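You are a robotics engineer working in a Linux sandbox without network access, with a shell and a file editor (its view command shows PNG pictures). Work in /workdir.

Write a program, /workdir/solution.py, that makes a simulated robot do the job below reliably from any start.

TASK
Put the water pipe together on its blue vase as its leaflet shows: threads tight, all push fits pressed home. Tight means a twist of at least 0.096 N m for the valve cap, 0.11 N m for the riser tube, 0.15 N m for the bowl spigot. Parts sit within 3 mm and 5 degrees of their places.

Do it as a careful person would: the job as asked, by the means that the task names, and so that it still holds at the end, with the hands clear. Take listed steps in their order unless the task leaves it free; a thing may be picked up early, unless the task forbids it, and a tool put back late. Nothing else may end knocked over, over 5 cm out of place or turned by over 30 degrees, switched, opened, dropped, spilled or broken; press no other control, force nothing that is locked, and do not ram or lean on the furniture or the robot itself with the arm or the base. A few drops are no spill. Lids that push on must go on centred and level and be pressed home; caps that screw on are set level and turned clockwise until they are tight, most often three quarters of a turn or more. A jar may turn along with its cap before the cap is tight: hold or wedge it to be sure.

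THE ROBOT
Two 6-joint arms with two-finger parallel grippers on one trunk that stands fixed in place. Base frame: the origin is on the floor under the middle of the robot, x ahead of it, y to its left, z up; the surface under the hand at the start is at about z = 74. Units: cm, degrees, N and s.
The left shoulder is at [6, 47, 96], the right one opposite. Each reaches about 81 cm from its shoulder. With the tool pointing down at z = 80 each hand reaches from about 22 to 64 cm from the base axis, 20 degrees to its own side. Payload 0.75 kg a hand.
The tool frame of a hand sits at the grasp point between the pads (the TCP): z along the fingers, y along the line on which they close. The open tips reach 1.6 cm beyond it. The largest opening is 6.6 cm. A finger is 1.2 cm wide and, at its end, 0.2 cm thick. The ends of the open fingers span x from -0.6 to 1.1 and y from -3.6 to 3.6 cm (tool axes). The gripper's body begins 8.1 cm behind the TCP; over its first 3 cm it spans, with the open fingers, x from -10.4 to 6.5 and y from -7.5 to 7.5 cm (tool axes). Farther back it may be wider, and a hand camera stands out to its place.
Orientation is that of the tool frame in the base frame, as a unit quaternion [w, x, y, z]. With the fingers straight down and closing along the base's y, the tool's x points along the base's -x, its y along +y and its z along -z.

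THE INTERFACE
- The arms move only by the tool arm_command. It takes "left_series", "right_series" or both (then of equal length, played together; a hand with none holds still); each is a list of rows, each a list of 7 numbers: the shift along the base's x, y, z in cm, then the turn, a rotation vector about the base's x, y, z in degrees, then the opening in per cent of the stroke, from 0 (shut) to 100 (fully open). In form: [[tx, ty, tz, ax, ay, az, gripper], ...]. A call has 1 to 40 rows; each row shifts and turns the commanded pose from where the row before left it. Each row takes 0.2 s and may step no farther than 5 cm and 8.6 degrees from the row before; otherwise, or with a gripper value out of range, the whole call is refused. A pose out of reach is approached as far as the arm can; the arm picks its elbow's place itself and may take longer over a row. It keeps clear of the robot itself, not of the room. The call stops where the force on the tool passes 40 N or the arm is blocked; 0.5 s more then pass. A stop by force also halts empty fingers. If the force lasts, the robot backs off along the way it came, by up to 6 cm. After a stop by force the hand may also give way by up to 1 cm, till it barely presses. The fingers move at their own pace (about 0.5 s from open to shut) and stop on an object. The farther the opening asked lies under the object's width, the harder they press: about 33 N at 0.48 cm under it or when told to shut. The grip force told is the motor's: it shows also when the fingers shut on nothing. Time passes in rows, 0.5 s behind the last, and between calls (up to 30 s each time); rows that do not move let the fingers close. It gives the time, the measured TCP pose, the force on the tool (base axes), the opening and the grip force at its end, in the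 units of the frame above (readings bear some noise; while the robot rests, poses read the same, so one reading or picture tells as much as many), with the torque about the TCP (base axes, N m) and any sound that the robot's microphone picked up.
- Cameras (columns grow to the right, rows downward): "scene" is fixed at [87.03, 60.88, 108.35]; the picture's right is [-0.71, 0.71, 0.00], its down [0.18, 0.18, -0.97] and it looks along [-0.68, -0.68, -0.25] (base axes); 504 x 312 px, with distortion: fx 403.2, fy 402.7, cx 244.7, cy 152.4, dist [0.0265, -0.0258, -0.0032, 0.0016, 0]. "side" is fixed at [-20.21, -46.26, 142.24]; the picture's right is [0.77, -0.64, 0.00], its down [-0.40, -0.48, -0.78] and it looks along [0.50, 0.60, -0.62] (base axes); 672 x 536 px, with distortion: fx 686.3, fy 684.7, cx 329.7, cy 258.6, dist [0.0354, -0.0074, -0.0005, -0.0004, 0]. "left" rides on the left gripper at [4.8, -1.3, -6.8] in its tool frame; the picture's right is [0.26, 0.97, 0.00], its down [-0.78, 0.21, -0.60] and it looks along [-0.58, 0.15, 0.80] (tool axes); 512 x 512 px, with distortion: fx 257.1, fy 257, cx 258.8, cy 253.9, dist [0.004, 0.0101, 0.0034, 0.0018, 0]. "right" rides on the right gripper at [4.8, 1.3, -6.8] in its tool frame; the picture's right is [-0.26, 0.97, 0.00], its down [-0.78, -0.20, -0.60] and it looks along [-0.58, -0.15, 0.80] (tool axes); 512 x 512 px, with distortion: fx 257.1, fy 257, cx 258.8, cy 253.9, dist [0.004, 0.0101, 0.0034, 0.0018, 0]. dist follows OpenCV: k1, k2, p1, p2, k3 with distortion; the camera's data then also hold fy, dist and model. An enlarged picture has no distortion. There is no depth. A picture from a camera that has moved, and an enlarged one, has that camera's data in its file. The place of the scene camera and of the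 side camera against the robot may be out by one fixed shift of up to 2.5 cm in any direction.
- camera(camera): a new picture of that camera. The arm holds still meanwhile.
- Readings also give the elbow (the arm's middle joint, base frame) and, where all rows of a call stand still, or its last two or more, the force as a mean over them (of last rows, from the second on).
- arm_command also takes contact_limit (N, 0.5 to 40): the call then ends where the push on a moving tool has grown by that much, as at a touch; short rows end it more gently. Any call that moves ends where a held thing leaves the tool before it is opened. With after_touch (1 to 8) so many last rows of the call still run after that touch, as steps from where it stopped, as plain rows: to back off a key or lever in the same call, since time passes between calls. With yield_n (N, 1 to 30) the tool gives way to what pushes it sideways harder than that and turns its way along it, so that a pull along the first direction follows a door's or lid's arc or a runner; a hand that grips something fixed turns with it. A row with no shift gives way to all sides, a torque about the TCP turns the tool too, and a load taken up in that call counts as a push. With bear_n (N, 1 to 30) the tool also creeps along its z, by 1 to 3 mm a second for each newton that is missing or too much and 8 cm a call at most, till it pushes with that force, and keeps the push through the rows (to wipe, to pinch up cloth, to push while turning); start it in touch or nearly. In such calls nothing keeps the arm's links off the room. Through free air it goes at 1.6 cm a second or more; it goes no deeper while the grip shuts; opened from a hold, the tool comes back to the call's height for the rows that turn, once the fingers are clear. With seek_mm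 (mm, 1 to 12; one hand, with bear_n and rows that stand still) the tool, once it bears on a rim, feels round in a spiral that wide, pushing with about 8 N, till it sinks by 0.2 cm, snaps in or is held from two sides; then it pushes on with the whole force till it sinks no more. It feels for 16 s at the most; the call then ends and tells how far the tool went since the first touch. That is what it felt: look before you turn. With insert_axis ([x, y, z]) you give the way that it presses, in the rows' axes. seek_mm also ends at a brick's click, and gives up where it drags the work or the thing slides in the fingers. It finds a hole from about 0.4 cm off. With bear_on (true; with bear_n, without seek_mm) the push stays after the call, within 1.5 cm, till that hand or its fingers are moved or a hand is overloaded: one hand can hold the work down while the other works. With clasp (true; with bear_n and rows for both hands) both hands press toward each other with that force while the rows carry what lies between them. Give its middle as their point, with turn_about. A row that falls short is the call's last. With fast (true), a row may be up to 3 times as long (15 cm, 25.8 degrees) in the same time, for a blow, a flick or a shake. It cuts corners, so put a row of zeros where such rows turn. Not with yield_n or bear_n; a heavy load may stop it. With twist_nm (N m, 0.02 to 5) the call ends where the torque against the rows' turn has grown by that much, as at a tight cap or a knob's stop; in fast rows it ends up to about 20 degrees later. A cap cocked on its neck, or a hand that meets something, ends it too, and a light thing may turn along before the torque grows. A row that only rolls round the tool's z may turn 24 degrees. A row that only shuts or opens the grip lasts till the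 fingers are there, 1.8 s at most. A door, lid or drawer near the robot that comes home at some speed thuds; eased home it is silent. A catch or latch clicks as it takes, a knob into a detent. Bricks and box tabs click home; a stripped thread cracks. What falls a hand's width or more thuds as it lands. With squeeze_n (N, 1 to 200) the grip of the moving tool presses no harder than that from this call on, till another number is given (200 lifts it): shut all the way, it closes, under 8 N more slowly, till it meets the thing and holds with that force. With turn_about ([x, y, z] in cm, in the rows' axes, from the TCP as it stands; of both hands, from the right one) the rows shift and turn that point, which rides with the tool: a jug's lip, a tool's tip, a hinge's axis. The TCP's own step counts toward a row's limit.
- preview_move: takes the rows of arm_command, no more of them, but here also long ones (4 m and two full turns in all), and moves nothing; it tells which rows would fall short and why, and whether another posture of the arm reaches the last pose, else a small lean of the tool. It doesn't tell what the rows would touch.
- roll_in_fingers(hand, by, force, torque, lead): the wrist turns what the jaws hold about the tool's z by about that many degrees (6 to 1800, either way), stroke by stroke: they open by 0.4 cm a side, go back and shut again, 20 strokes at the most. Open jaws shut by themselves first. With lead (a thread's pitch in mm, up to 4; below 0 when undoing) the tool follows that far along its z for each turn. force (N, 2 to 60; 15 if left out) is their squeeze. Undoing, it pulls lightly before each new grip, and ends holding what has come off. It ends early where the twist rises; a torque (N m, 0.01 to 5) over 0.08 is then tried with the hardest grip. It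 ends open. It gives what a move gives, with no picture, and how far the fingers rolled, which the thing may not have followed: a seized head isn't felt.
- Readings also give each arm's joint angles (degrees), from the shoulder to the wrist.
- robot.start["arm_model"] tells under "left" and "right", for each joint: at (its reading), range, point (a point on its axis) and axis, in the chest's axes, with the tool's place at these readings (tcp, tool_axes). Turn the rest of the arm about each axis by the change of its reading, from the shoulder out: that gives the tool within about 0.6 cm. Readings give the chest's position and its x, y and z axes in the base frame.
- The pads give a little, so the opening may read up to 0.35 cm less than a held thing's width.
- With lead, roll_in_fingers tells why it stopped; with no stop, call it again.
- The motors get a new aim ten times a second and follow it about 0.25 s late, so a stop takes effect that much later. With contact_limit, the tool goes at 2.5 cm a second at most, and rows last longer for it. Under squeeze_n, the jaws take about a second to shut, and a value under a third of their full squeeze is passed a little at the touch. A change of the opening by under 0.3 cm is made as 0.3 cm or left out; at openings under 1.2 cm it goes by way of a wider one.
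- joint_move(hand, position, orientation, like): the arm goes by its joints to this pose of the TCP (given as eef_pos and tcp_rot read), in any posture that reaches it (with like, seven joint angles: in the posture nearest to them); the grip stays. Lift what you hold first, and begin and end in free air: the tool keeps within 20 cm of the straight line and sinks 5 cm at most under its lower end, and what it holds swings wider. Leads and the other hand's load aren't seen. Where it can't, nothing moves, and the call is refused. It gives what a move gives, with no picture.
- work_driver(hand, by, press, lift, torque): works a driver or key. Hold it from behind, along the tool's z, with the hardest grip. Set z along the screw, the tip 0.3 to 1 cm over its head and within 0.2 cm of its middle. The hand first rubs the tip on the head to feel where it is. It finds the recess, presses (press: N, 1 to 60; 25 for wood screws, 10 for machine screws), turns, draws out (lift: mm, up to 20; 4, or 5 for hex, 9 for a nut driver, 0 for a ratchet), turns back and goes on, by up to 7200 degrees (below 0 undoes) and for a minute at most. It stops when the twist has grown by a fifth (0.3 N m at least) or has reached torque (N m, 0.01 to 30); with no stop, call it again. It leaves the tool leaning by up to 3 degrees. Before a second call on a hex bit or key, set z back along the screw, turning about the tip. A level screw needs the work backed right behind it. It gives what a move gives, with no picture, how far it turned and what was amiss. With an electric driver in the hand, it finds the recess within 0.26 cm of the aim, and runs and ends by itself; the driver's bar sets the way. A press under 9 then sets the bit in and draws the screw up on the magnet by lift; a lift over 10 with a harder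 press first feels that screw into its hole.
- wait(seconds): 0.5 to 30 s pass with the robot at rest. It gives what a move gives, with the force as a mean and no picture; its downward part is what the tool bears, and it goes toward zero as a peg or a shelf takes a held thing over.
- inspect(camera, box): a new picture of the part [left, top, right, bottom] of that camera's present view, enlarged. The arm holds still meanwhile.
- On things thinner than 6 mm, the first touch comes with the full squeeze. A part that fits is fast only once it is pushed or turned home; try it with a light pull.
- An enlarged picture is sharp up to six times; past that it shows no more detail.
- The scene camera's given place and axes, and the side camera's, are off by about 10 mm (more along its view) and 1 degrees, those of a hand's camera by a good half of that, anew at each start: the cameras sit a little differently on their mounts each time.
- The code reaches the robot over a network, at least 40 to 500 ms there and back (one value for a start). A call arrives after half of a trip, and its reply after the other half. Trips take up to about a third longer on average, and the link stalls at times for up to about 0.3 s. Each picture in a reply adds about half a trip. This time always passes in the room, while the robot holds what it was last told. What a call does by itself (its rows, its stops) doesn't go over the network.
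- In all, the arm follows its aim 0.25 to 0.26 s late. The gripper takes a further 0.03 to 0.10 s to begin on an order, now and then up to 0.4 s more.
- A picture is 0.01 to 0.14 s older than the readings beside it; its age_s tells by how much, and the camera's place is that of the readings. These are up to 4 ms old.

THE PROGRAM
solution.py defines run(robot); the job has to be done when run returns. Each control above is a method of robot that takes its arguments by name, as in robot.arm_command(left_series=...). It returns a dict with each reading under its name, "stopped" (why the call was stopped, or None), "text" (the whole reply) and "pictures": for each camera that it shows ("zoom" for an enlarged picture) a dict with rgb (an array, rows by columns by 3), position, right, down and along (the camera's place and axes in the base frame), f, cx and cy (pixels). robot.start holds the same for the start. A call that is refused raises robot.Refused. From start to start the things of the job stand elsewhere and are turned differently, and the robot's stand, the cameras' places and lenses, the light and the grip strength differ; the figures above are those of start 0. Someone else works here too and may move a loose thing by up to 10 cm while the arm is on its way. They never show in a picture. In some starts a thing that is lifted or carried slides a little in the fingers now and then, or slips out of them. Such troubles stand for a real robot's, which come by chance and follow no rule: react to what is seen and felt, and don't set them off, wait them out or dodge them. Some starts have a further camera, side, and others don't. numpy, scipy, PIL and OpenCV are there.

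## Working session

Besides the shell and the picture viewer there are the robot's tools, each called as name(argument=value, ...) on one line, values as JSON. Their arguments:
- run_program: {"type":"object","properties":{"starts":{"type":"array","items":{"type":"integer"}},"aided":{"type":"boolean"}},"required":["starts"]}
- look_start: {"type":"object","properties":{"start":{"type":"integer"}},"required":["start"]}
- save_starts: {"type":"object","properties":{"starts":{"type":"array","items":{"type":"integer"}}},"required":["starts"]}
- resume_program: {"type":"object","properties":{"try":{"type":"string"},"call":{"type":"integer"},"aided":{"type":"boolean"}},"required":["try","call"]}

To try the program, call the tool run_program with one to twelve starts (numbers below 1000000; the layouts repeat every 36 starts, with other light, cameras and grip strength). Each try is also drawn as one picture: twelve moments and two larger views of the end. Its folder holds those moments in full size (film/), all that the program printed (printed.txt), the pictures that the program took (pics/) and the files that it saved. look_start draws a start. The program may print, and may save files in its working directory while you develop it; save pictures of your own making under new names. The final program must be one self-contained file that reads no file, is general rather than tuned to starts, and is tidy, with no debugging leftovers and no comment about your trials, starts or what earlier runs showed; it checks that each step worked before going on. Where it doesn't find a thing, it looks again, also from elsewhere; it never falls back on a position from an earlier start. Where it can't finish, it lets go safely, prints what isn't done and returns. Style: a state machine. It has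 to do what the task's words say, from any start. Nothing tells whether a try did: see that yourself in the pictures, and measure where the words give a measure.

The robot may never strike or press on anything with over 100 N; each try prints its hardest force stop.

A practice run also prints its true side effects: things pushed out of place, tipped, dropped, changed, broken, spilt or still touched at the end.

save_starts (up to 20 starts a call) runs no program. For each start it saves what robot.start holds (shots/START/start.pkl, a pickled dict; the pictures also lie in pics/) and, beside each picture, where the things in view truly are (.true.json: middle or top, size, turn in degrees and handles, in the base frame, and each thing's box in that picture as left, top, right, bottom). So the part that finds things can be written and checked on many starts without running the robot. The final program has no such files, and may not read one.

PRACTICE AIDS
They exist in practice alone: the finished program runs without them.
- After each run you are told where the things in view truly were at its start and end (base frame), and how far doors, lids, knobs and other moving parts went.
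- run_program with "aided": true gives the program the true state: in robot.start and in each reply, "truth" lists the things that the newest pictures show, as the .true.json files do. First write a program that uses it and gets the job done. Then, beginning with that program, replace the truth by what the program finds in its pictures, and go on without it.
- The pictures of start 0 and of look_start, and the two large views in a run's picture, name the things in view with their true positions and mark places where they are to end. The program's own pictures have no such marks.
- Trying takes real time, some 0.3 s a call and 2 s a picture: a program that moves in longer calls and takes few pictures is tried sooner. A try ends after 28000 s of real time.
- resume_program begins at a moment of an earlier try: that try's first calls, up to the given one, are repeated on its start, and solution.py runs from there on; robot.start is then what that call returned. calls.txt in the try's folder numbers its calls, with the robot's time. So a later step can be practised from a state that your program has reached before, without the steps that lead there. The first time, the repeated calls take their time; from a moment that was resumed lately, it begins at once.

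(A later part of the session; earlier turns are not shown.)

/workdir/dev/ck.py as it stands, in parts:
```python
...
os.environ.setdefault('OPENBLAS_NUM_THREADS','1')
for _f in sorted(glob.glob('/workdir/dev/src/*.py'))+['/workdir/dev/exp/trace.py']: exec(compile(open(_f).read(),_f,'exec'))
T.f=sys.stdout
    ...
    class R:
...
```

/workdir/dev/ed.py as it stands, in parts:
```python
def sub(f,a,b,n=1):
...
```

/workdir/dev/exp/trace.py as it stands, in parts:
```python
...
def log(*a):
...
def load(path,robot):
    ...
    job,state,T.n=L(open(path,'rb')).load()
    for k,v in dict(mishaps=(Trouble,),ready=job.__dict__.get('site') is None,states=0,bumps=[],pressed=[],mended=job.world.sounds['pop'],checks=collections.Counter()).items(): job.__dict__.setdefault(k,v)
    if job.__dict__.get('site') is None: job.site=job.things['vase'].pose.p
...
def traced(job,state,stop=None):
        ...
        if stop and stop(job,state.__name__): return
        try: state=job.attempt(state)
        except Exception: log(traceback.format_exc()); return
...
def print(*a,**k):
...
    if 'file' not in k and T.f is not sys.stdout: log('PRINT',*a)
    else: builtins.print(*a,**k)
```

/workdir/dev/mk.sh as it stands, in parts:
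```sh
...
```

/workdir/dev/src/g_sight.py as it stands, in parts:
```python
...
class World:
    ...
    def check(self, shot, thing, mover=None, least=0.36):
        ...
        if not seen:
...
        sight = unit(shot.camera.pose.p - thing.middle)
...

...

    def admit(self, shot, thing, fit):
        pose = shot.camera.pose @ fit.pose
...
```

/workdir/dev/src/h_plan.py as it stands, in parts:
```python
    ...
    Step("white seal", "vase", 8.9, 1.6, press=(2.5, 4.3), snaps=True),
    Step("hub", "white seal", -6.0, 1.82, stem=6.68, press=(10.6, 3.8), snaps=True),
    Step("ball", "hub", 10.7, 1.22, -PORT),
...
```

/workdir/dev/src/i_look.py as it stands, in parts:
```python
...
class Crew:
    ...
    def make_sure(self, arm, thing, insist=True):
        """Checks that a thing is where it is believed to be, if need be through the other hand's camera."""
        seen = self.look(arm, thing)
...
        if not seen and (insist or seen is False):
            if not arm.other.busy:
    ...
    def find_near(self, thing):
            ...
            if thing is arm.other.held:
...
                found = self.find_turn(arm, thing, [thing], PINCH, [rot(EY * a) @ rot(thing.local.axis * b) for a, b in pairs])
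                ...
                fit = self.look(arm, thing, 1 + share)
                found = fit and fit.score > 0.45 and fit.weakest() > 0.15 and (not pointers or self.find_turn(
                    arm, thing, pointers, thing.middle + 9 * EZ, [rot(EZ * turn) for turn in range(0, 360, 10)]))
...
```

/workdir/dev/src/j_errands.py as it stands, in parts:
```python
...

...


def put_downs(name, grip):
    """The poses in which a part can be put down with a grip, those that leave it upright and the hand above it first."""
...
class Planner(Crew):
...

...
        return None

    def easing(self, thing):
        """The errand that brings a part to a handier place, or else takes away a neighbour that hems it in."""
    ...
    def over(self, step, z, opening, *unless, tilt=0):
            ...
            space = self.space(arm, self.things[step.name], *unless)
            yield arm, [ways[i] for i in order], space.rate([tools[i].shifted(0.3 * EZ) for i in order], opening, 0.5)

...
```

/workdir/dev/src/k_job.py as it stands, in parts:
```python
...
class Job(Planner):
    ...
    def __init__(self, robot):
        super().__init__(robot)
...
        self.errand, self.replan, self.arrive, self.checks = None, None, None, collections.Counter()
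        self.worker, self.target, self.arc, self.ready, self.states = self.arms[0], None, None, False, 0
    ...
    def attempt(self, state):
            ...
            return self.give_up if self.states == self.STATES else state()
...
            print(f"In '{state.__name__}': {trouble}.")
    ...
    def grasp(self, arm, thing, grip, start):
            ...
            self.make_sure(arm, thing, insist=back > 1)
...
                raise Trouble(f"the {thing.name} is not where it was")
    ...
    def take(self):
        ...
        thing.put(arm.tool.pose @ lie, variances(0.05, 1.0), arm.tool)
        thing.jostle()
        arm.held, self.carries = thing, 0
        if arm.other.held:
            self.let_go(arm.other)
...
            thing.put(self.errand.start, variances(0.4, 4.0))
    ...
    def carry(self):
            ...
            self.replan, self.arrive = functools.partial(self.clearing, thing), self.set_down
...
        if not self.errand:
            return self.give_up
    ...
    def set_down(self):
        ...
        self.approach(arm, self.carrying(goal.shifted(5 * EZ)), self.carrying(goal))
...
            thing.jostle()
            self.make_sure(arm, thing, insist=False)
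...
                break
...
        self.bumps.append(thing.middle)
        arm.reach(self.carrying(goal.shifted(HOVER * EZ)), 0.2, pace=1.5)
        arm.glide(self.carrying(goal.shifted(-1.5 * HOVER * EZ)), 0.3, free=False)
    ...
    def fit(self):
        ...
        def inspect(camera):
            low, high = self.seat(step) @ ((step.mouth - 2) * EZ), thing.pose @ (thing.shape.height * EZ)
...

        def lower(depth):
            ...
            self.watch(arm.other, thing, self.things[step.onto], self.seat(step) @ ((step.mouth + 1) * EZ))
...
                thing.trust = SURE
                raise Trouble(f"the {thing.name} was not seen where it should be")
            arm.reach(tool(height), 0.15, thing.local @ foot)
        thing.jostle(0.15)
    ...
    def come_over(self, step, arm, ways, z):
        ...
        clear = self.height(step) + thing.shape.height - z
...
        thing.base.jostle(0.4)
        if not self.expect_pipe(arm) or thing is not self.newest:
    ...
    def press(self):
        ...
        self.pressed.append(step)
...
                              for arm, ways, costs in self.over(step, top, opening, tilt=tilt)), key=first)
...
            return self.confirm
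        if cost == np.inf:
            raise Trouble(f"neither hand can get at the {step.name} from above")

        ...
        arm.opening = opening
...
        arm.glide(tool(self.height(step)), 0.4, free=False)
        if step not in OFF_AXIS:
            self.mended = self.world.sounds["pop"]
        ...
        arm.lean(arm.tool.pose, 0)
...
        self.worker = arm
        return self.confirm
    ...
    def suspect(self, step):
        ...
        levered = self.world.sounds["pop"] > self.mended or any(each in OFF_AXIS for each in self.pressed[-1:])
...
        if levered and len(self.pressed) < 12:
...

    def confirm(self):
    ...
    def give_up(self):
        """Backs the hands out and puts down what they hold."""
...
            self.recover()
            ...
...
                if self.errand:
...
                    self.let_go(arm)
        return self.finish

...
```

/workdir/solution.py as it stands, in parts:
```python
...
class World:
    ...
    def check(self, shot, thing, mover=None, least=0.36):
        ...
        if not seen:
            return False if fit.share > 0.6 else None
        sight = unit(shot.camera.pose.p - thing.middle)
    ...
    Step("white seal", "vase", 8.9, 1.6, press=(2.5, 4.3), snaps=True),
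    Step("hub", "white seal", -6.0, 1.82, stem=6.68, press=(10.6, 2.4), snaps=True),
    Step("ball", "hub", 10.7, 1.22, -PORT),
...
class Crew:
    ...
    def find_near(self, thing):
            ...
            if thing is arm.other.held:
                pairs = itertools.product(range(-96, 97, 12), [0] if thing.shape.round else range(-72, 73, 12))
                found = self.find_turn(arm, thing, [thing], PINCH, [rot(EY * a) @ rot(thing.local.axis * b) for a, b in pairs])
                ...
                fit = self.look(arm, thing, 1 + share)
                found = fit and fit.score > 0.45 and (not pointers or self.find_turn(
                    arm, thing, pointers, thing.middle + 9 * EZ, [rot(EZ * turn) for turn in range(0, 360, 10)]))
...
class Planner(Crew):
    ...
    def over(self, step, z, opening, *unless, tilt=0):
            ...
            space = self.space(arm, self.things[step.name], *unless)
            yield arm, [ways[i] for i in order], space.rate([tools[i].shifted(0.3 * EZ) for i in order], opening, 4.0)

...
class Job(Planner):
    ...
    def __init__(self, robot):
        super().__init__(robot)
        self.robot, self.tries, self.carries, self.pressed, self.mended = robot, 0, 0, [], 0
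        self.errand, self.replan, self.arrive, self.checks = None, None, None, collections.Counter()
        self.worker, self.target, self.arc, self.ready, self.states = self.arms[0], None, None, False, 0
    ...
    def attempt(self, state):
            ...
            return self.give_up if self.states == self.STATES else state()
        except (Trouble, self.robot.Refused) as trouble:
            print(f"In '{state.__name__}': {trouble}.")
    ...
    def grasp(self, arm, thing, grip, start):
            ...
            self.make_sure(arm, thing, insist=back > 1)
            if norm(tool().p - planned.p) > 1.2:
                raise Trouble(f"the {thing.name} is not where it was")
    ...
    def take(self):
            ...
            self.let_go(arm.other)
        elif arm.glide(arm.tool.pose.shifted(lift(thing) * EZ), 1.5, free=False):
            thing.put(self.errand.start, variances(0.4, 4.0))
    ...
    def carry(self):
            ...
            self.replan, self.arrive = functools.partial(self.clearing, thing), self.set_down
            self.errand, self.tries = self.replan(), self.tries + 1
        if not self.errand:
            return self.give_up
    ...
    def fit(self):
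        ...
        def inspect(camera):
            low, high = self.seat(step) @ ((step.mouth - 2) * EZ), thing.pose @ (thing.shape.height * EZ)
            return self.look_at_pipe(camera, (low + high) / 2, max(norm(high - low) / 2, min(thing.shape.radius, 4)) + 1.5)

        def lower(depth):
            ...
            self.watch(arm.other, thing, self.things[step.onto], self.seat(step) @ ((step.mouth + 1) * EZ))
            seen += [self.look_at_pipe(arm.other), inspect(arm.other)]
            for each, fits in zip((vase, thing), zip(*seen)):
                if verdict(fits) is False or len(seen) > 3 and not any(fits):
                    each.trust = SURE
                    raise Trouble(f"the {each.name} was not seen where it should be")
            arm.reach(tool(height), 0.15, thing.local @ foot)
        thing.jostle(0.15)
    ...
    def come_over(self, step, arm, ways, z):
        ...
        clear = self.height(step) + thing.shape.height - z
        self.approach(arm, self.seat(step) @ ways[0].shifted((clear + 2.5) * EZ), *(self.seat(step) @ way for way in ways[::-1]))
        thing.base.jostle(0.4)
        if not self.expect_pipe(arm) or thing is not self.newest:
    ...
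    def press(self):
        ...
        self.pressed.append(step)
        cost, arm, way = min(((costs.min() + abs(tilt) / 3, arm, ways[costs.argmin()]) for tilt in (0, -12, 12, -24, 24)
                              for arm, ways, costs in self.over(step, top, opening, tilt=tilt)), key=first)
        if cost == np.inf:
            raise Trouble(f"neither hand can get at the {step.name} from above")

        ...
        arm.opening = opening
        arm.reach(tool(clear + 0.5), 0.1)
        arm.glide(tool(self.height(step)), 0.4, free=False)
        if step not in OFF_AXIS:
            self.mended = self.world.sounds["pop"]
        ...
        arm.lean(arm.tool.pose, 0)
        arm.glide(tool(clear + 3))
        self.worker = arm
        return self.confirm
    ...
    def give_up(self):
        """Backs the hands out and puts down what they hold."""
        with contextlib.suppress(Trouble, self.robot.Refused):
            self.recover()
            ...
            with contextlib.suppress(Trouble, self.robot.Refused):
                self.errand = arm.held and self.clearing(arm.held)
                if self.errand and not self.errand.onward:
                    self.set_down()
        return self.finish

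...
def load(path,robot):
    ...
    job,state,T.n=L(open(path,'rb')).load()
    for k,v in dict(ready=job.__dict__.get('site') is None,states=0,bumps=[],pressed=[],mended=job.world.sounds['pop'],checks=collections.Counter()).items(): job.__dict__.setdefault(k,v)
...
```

View /tmp/m.png

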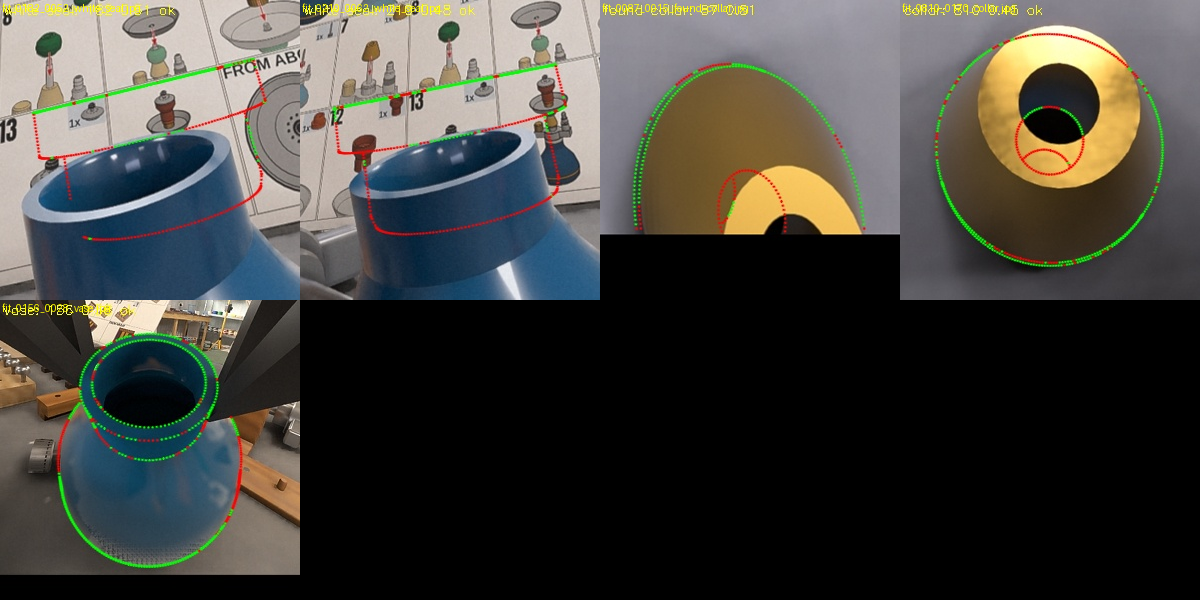

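```bash
cd /workdir/dev; grep -n "share" src/d_vision.py src/b_shapes.py; cat > /tmp/e.py <<'EOF'
from ed import sub
# A: a long outline that fits nowhere is a miss; the pipe is judged by the newest pictures
sub('g',"return False if fit.share > 0.6 else None","return False if fit.share > 0.6 or fit.outline.length > 10 and fit.score < 0.25 else None")
sub('k',"""            return self.look_at_pipe(camera, (low + high) / 2, max(norm(high - low) / 2, min(thing.shape.radius, 4)) + 1.5)
""","""            pipe, part = self.look_at_pipe(camera, (low + high) / 2, max(norm(high - low) / 2, min(thing.shape.radius, 4)) + 1.5)
            return self.expect_pipe(camera) if pipe is False else part
""")
sub('k',"""            seen += [self.look_at_pipe(arm.other), inspect(arm.other)]
            for each, fits in zip((vase, thing), zip(*seen)):
                if verdict(fits) is False or len(seen) > 3 and not any(fits):
                    each.trust = SURE
                    raise Trouble(f"the {each.name} was not seen where it should be")
""","""            seen += [self.expect_pipe(arm.other), inspect(arm.other)]
            if verdict(seen) is False or len(seen) > 3 and not any(seen):
                thing.trust = SURE
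                raise Trouble(f"the {thing.name} was not seen where it should be")
""")
# B
sub('i',"found = fit and fit.score > 0.45 and (not","found = fit and fit.score > 0.45 and fit.weakest() > 0.15 and (not")
sub('i',"pairs = itertools.product(range(-96, 97, 12), [0] if thing.shape.round else range(-72, 73, 12))",
"pairs = itertools.product(*((range(0, 360, 12), [0]) if thing.shape.round else [range(-84, 85, 12)] * 2))")
# C
sub('g','''    def admit(self, shot, thing, fit):''','''    def reconsider(self, arm, thing, fit):
        """Takes a loose thing to lie in some other way if that suits a close picture clearly better."""
        trust, thing.trust = thing.trust, fit.score - 0.2
        self.identify(arm, thing.name, thing.pose, True)
        thing.trust = trust

    def admit(self, shot, thing, fit):''')
sub('i',"""        seen = self.look(arm, thing)
        if not seen and""","""        seen = self.look(arm, thing)
        if insist and seen and seen.score < 0.53 and not thing.parent:
            self.world.reconsider(arm, thing, seen)
        if not seen and""")
sub('k',"if norm(tool().p - planned.p) > 1.2:","if norm(tool().p - planned.p) > 1.2 or norm(rotvec(tool().R @ planned.R.T)) > 30:")
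# D
sub('k',"""        elif arm.glide(arm.tool.pose.shifted(lift(thing) * EZ), 1.5, free=False):""","""        elif arm.glide(lifted(arm, thing), 1.5, free=False):""")
sub('j','''def put_downs(name, grip):''','''def lifted(arm, thing):
    """The tool's pose once it has lifted a thing; the vase is too heavy to be lifted straight up at arm's length."""
    inward = (arm.model.shoulder - arm.tool.pose.p) * [1, 1, 0]
    nearer = max(norm(inward) - 64, 0) * (thing.name == "vase")
    return arm.tool.pose.shifted((lift(thing) + min(nearer, 1.5)) * EZ + nearer * unit(inward))


def put_downs(name, grip):''')
sub('k',"""        thing.jostle()
        self.make_sure(arm, thing, insist=False)
        self.bumps.append(thing.middle)
""","""        for _ in range(3):
            thing.jostle()
            self.make_sure(arm, thing, insist=False)
            if angle(thing.pose.axis, goal.axis) < 8:
                break
            arm.glide(self.carrying(goal.shifted(5 * EZ)))
        self.bumps.append(thing.middle)
""")
# E
sub('j','''    def easing(self, thing):''','''    def dumping(self, arm):
        """The last way to get rid of a held thing: to lower it onto a free place as it hangs; or None."""
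        thing, pick = arm.held, self.picks(arm.held)[0]
        attitudes = [Pose(tool_axes(0, tilt)) @ thing.local for tilt in (0, -20, 20, -40, 40)]
        for rest in sorted(attitudes, key=lambda rest: angle(rest.axis, resting(thing.name, rest).axis)):
            for spot, gap in itertools.product(itertools.islice(self.free_places(thing, ()), 12), (HOVER, 1.0, 2.0)):
                moved = rest.shifted([*(spot - rest @ thing.pivot)[:2], TABLE + gap - cloud(thing.name, rest)[:, 2].min()])
                for put in self.space(arm, thing).ways([pick.grip], [moved.turned(spin.R, spot) for spin in SPINS], 4.0):
                    return Errand(thing, pick, put)
        return None

    def easing(self, thing):''')
sub('k',"""            self.errand, self.tries = self.replan(), self.tries + 1
""","""            self.errand, self.tries = self.replan() or self.dumping(self.holder(thing)), self.tries + 1
""")
sub('k',"""                self.errand = arm.held and self.clearing(arm.held)
                if self.errand and not self.errand.onward:
                    self.set_down()
""","""                self.errand = arm.held and self.dumping(arm)
                if self.errand:
                    low = self.carrying(self.errand.goal)
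                    self.approach(arm, low.shifted(5 * EZ), low)
                    arm.glide(low, 0.5, free=False)
                    self.let_go(arm)
""")
# F
sub('k',"except (Trouble, self.robot.Refused) as trouble","except self.mishaps as trouble")
sub('k',"contextlib.suppress(Trouble, self.robot.Refused)","contextlib.suppress(*self.mishaps)",0)
sub('k',"""        self.robot, self.tries, self.carries, self.pressed, self.mended = robot, 0, 0, [], 0
""","""        self.mishaps = (Trouble, robot.Refused, ArithmeticError, IndexError, ValueError)
        self.tries, self.carries, self.pressed, self.mended = 0, 0, [], 0
""")
# G
sub('j',"for i in order], opening, 4.0)","for i in order], opening, 0.5)")
sub('k',"""        self.approach(arm, self.seat(step) @ ways[0].shifted((clear + 2.5) * EZ), *(self.seat(step) @ way for way in ways[::-1]))
""","""        tools = [self.seat(step) @ way for way in ways[::-1]]
        self.approach(arm, backed(tools[-1].shifted(0.5 * EZ), clear + 2.0), *tools)
""")
sub('k',"""        cost, arm, way = min(((costs.min() + abs(tilt) / 3, arm, ways[costs.argmin()]) for tilt in (0, -12, 12, -24, 24)
                              for arm, ways, costs in self.over(step, top, opening, tilt=tilt)), key=first)
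        if cost == np.inf:
""","""        most = 72 if step is HUB else 24
        cost, arm, way = min(((costs.min() + abs(tilt) / 4, arm, ways[costs.argmin()]) for tilt in range(-most, most + 1, 12)
                              for arm, ways, costs in self.over(step, top, opening, tilt=tilt)), key=first)
        if cost == np.inf and step not in self.todo:
            return self.confirm
        if cost == np.inf:
""")
sub('k',"""        arm.reach(tool(clear + 0.5), 0.1)
        arm.glide(tool(self.height(step)), 0.4, free=False)
""","""        for back in (clear - self.height(step), 0.0):
            arm.reach(backed(tool(self.height(step) + 0.5), back), 0.1 if back else 0.13)
        arm.glide(tool(self.height(step)), 0.4, free=False)
""")
sub('k',"""        arm.glide(tool(clear + 3))
""","""        arm.glide(backed(tool(0.8), clear + 2.5))
""")
sub('h','press=(10.6, 2.4)','press=(10.6, 3.8)')
sub('k',"""        if levered and len(self.pressed) < 12:
            return [each for each in STEPS[:STEPS.index(step) + 1] if each not in OFF_AXIS][-1]
        return step if step.snaps and self.unsnapped() > 0 and self.pressed.count(step) < 2 else None
""","""        stack = [each for each in STEPS[:STEPS.index(step) + 1] if each not in OFF_AXIS]
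        if levered and len(self.pressed) < 12:
            return HUB if HUB in stack and self.pressed[-1:] != [HUB] else stack[-1]
        return step if step.press and self.unsnapped() > 0 and self.pressed.count(step) < 1 + step.snaps else None
""")
sub('exp/trace.py',"""        try: state=job.attempt(state)""","""        job.mishaps=(Trouble,getattr(job,'robot',job.arms[0].robot).Refused)
        try: state=job.attempt(state)""") if 0 else None
sub('exp/trace.py',"""    if 'file' not in k and T.f is not sys.stdout: log('PRINT',*a)""","""    if 'file' not in k and sys.exc_info()[0] not in (None,Trouble): log('Error',traceback.format_exc())
    if 'file' not in k and T.f is not sys.stdout: log('PRINT',*a)""")
sub('exp/trace.py',"dict(ready=","dict(mishaps=(Trouble,),ready=")
EOF
python3 -c "exec(open('/tmp/e.py').read())"; cat ck.py; cat tv.py | head -30; cat ../runs/040_start{37,38,40,41,43,44,49,6}/log.txt | grep "check . .* False" | awk '{print $4,$5}' | sort | uniq -c
```

```text
src/d_vision.py:116:        self.share = seen.mean() if len(seen) else 0.0
src/d_vision.py:151:    return total / (outline.weight.sum() + 3.0) * min(1.0, 0.5 + outline.share)
src/d_vision.py:193:        self.score, self.share, self.root, self.rest = 0.0, 0.0, np.zeros((6, 6)), np.zeros(6)
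src/d_vision.py:221:        self.share = outline.share
src/b_shapes.py:23:        i, share = spread(np.full(len(profile), 24))
src/b_shapes.py:24:        self.corners = revolve(self.profile[i], share * 2 * math.pi) + self.at
src/b_shapes.py:34:        i, share = spread(2 * math.pi * rings[:, 0] / step)
src/b_shapes.py:35:        phi = share * 2 * math.pi
src/b_shapes.py:44:        i, share = spread(length / step)
src/b_shapes.py:46:        i, share = np.r_[i, i], np.r_[share, share][:, None]
src/b_shapes.py:47:        flanks = (revolve(self.a[i] + (self.b - self.a)[i] * share, phi), revolve(unit(self.b - self.a)[i], phi),
src/b_shapes.py:72:        i, share = spread(norm(self.b - self.a, axis=1) / step + 0.5)
src/b_shapes.py:73:        rings = self.a[i] + (self.b - self.a)[i] * share[:, None]
src/b_shapes.py:74:        j, share = spread(2 * math.pi * rings[:, 0] / step)
src/b_shapes.py:75:        return revolve(rings[j], share * 2 * math.pi) + self.at, revolve(self.normal[i][j], share * 2 * math.pi)
src/b_shapes.py:94:        i, share = spread(norm(self.b - self.a, axis=1) / step * ((front != also) | (self.sharp & front)))
src/b_shapes.py:96:        return self.a[i] + run * share[:, None], unit(run), unit(self.first + self.second)[i], (front != also)[i]
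src/b_shapes.py:117:    """For items cut into about these many pieces: each piece's item, and the share of the item at its middle."""
import glob,os,sys,time
os.environ.setdefault('OPENBLAS_NUM_THREADS','1')
for _f in sorted(glob.glob('/workdir/dev/src/*.py'))+['/workdir/dev/exp/trace.py']: exec(compile(open(_f).read(),_f,'exec'))
T.f=sys.stdout
def job_of(p): return load('/workdir/runs/'+p,None)[0]
import json
def load_pic(path):
    p=json.load(open(path[:-4]+'.json')); p={k:(np.array(v) if isinstance(v,list) else v) for k,v in p.items()}
    p['rgb']=cv2.imread(path)[...,::-1].copy(); return p
def shot_of(job,hand,path):
    class R:
        def inspect(s,**k): return {'pictures':{'zoom':load_pic('/workdir/runs/'+path)}}
    arm=job.arms[hand]; arm.robot=R(); v=View.of(load_pic('/workdir/runs/'+path)); t=v.pose@arm.tool.mount.inv
    arm.tool.follow(arm.model.inverse(t.R,t.p)[0]); return Shot(job.world,arm,[0])
def draw(view,shape,pose,im=None,col=(0,255,0),blockers=()):
    if im is None: im=view.rgb.copy()
    for u,v in Outline(view,shape,pose,blockers,5).uv: cv2.circle(im,(int(u*16),int(v*16)),12,col,-1,cv2.LINE_AA,4)
    return im
"""tv.py run/ck ...: top views"""
from upto import *
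def ck(run,n):
    f=[f for f in sorted(glob.glob(f'/workdir/runs/{run}/ck_*'),key=os.path.getmtime) if int(f.split('ck_')[1][:4])<=n][-1]
    j=job_of(f[14:]); j.robot=R(); dry.JJ=J[0]=j; return j
if __name__=='__main__':
    ims=[]
    for a in sys.argv[1:]:
        j=ck(a.split(':')[0],int(a.split(':')[1])); im=top(j,k=6)
        for p in j.chart.spots[j.chart.clutter()]: cv2.circle(im,(int((55-p[1])*6),int((85-p[0])*6)),1,(200,0,200),-1)
        ims.append(im)
    ims+=[0*im]*(len(ims)%2); cv2.imwrite('/tmp/t.png',np.vstack([np.hstack(ims[i:i+2]) for i in range(0,len(ims),2)]))
def pics(run):
    import settle; return {c:f[:-4]+'png' for c,f in settle.pics(f'/workdir/runs/{run}/')[1].items()}
def crops(run,pt,r,lo,hi,n=6,size=220):
    out=[]
    for c,f in pics(run).items():
        if lo<=c<=hi:
            p=json.load(open(f[:-4]+'.json')); A=np.array([p['right'],p['down'],p['along']]); x=A@(np.array(pt)-p['position'])
            if x[2]<3: continue
            uv=p['f']*x[:2]/x[2]+[p['cx'],p['cy']]; k=size/(2*r*p['f']/x[2]); im=cv2.imread(f)
            if (uv>20).all() and (uv<np.array(im.shape[1::-1])-20).all():
                im=cv2.warpAffine(im,np.array([[k,0,size/2-k*uv[0]],[0,k,size/2-k*uv[1]]]),(size,size))[::-1,::-1].copy(); cv2.putText(im,str(c),(3,14),0,.5,(0,255,255),1); out.append(im)
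    print(len(out),'views'); out=out[::max(1,len(out)//n)][:n]
    return np.hstack(out+[np.zeros((size,size,3),np.uint8)]*(n-len(out)))
      2 ball False
      1 block False
      4 bowl spigot
     11 collar False
      1 dish False
      8 hose spigot
      3 hub False
      4 riser False
      3 valve cap
```

```bash
cd /workdir/dev; sed -n 186,236p src/d_vision.py; cat upto.py | head -30
```

```text
class Fit:
    """A shape drawn onto the edges of a view, starting from a guess whose covariance is doubt (cm, degrees)."""

    def __init__(self, view, shape, guess, blockers, doubt, begin=None):
        self.view, self.shape, self.pose, self.blockers = view, shape, begin or guess, blockers
        self.score, self.share, self.root, self.rest = 0.0, 0.0, np.zeros((6, 6)), np.zeros(6)
        prior = np.linalg.inv(doubt)
        size = view.f / max((guess @ shape.middle)[2], 3.0) * min(shape.radius, 2.5)
        self.fine = max(1.0, size / 110)
        for width in (size / 18, size / 40, size / 80, 0):
            if not self.improve(max(width, self.fine), guess, prior):
                self.score = 0.0
                break

    def improve(self, width, guess, prior):
        outline = self.outline = Outline(self.view, self.shape, self.pose, self.blockers, max(3.0, 1.5 * width))
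        if len(outline.uv) < 8:
            return False
        offset, clear = edges_near(self.view, outline, int(2.5 * width) + 1)
        X, n = outline.points, outline.normal
        pull = np.c_[n, -(n * X[:, :2]).sum(1) / X[:, 2]] * self.view.f / X[:, 2:]
        J = np.c_[pull, np.radians(cross(X - self.pose @ self.shape.middle, pull))]
        strayed = difference(self.pose, guess, self.shape.middle)
        change = np.zeros(6)
        for scale in np.linspace(width, max(0.6 * width, self.fine), 6):
            votes = clear * np.exp(-0.5 * (((J @ change)[:, None] - offset) / scale) ** 2) + 1e-9
            aim = (votes ** 2 * offset).sum(1) / (votes ** 2).sum(1)
            weight = outline.weight * votes.max(1) * min(1.0, 40.0 / len(X)) / (0.7 * scale) ** 2
            H, g = J.T @ (J * weight[:, None]), J.T @ (weight * aim)
            change = np.linalg.solve(H + prior, g - prior @ strayed)
        self.pose = nudged(self.pose, change, self.shape.middle)
        self.agreement = votes.max(1)
        self.score = float((self.agreement * outline.weight).sum() / (outline.weight.sum() + 2.0))
        self.share = outline.share
        self.root = np.linalg.cholesky(H + 1e-6 * np.eye(6)).T
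        self.rest = np.linalg.solve(self.root.T, g - H @ change)
        return True

    def weakest(self):
        """The least agreement among the halves of the outline, and among its lengthwise and crosswise edges."""
        uv = self.outline.uv - self.outline.uv.mean(0)
        axes = np.linalg.svd(uv, full_matrices=False)[2]
        halves = [*(axes @ uv.T > 0), abs(self.outline.normal @ axes[0]) > 0.7]
        return min(self.agreement[part].sum() / (part.sum() + 0.1) for half in halves for part in (half, ~half))

    def misfit(self, pose):
        """Six numbers, in standard deviations, that tell how badly another pose suits the same edges."""
        if self.shape.round:
            pose = spun_like(pose, self.pose)
"""upto.py starts...: dry run until the first trouble; pickles the job to /tmp/up_N.pkl"""
from dry36 import *
def dump(j,s,state):
    r=j.robot; j.robot=None
    for a in j.arms: a.robot=None
    with open(f'/tmp/up_{s}.pkl','wb') as f: Saver(f).dump((j,state,0))
def get(s):
    j,state=load(f'/tmp/up_{s}.pkl',None); j.robot=R(); dry.JJ=J[0]=j; return j
def top(j,out=None,k=7,arms=False):
    im=np.full((70*k,110*k,3),255,np.uint8)
    def px(p): p=np.atleast_2d(p); return np.c_[(55-p[:,1])*k,(85-p[:,0])*k].astype(int)
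    for u,v in px(j.chart.spots[abs(j.inside)<.5]): cv2.circle(im,(int(u),int(v)),1,(0,200,0),-1)
    for t in j.world.known():
        P=cloud(t.name,t.pose)
        for (u,v),z in zip(px(P),P[:,2]):
            if 0<=u<110*k and 0<=v<70*k: im[v,u]=(max(0,200-12*(z-74)),120,min(255,12*max(z-74,0)))
    for t in j.world.known():
        if not t.parent: u,v=px(t.middle)[0]; cv2.putText(im,t.name[:6],(int(u)+8,int(v)-8),0,.4,(0,0,0),1)
    for a in j.arms:
        u,v=px(a.model.shoulder)[0]; cv2.circle(im,(int(u),int(v)),70*k,(200,200,200),1)
        if arms:
            P,r=arm_balls(a.tool,a.tool.q[None],hand_balls(round(a.width,1)))
            for (u,v),rr in zip(px(P[0]),r): cv2.circle(im,(int(u),int(v)),int(rr*k),(0,0,255),1)
    if out: cv2.imwrite(out,im)
    return im
if __name__=='__main__':
  for s in map(int,sys.argv[1:]):
    j=dry.JJ=J[0]=seed(s); state=j.arrange
    while state and state!=j.give_up:
        try: state=state()
```

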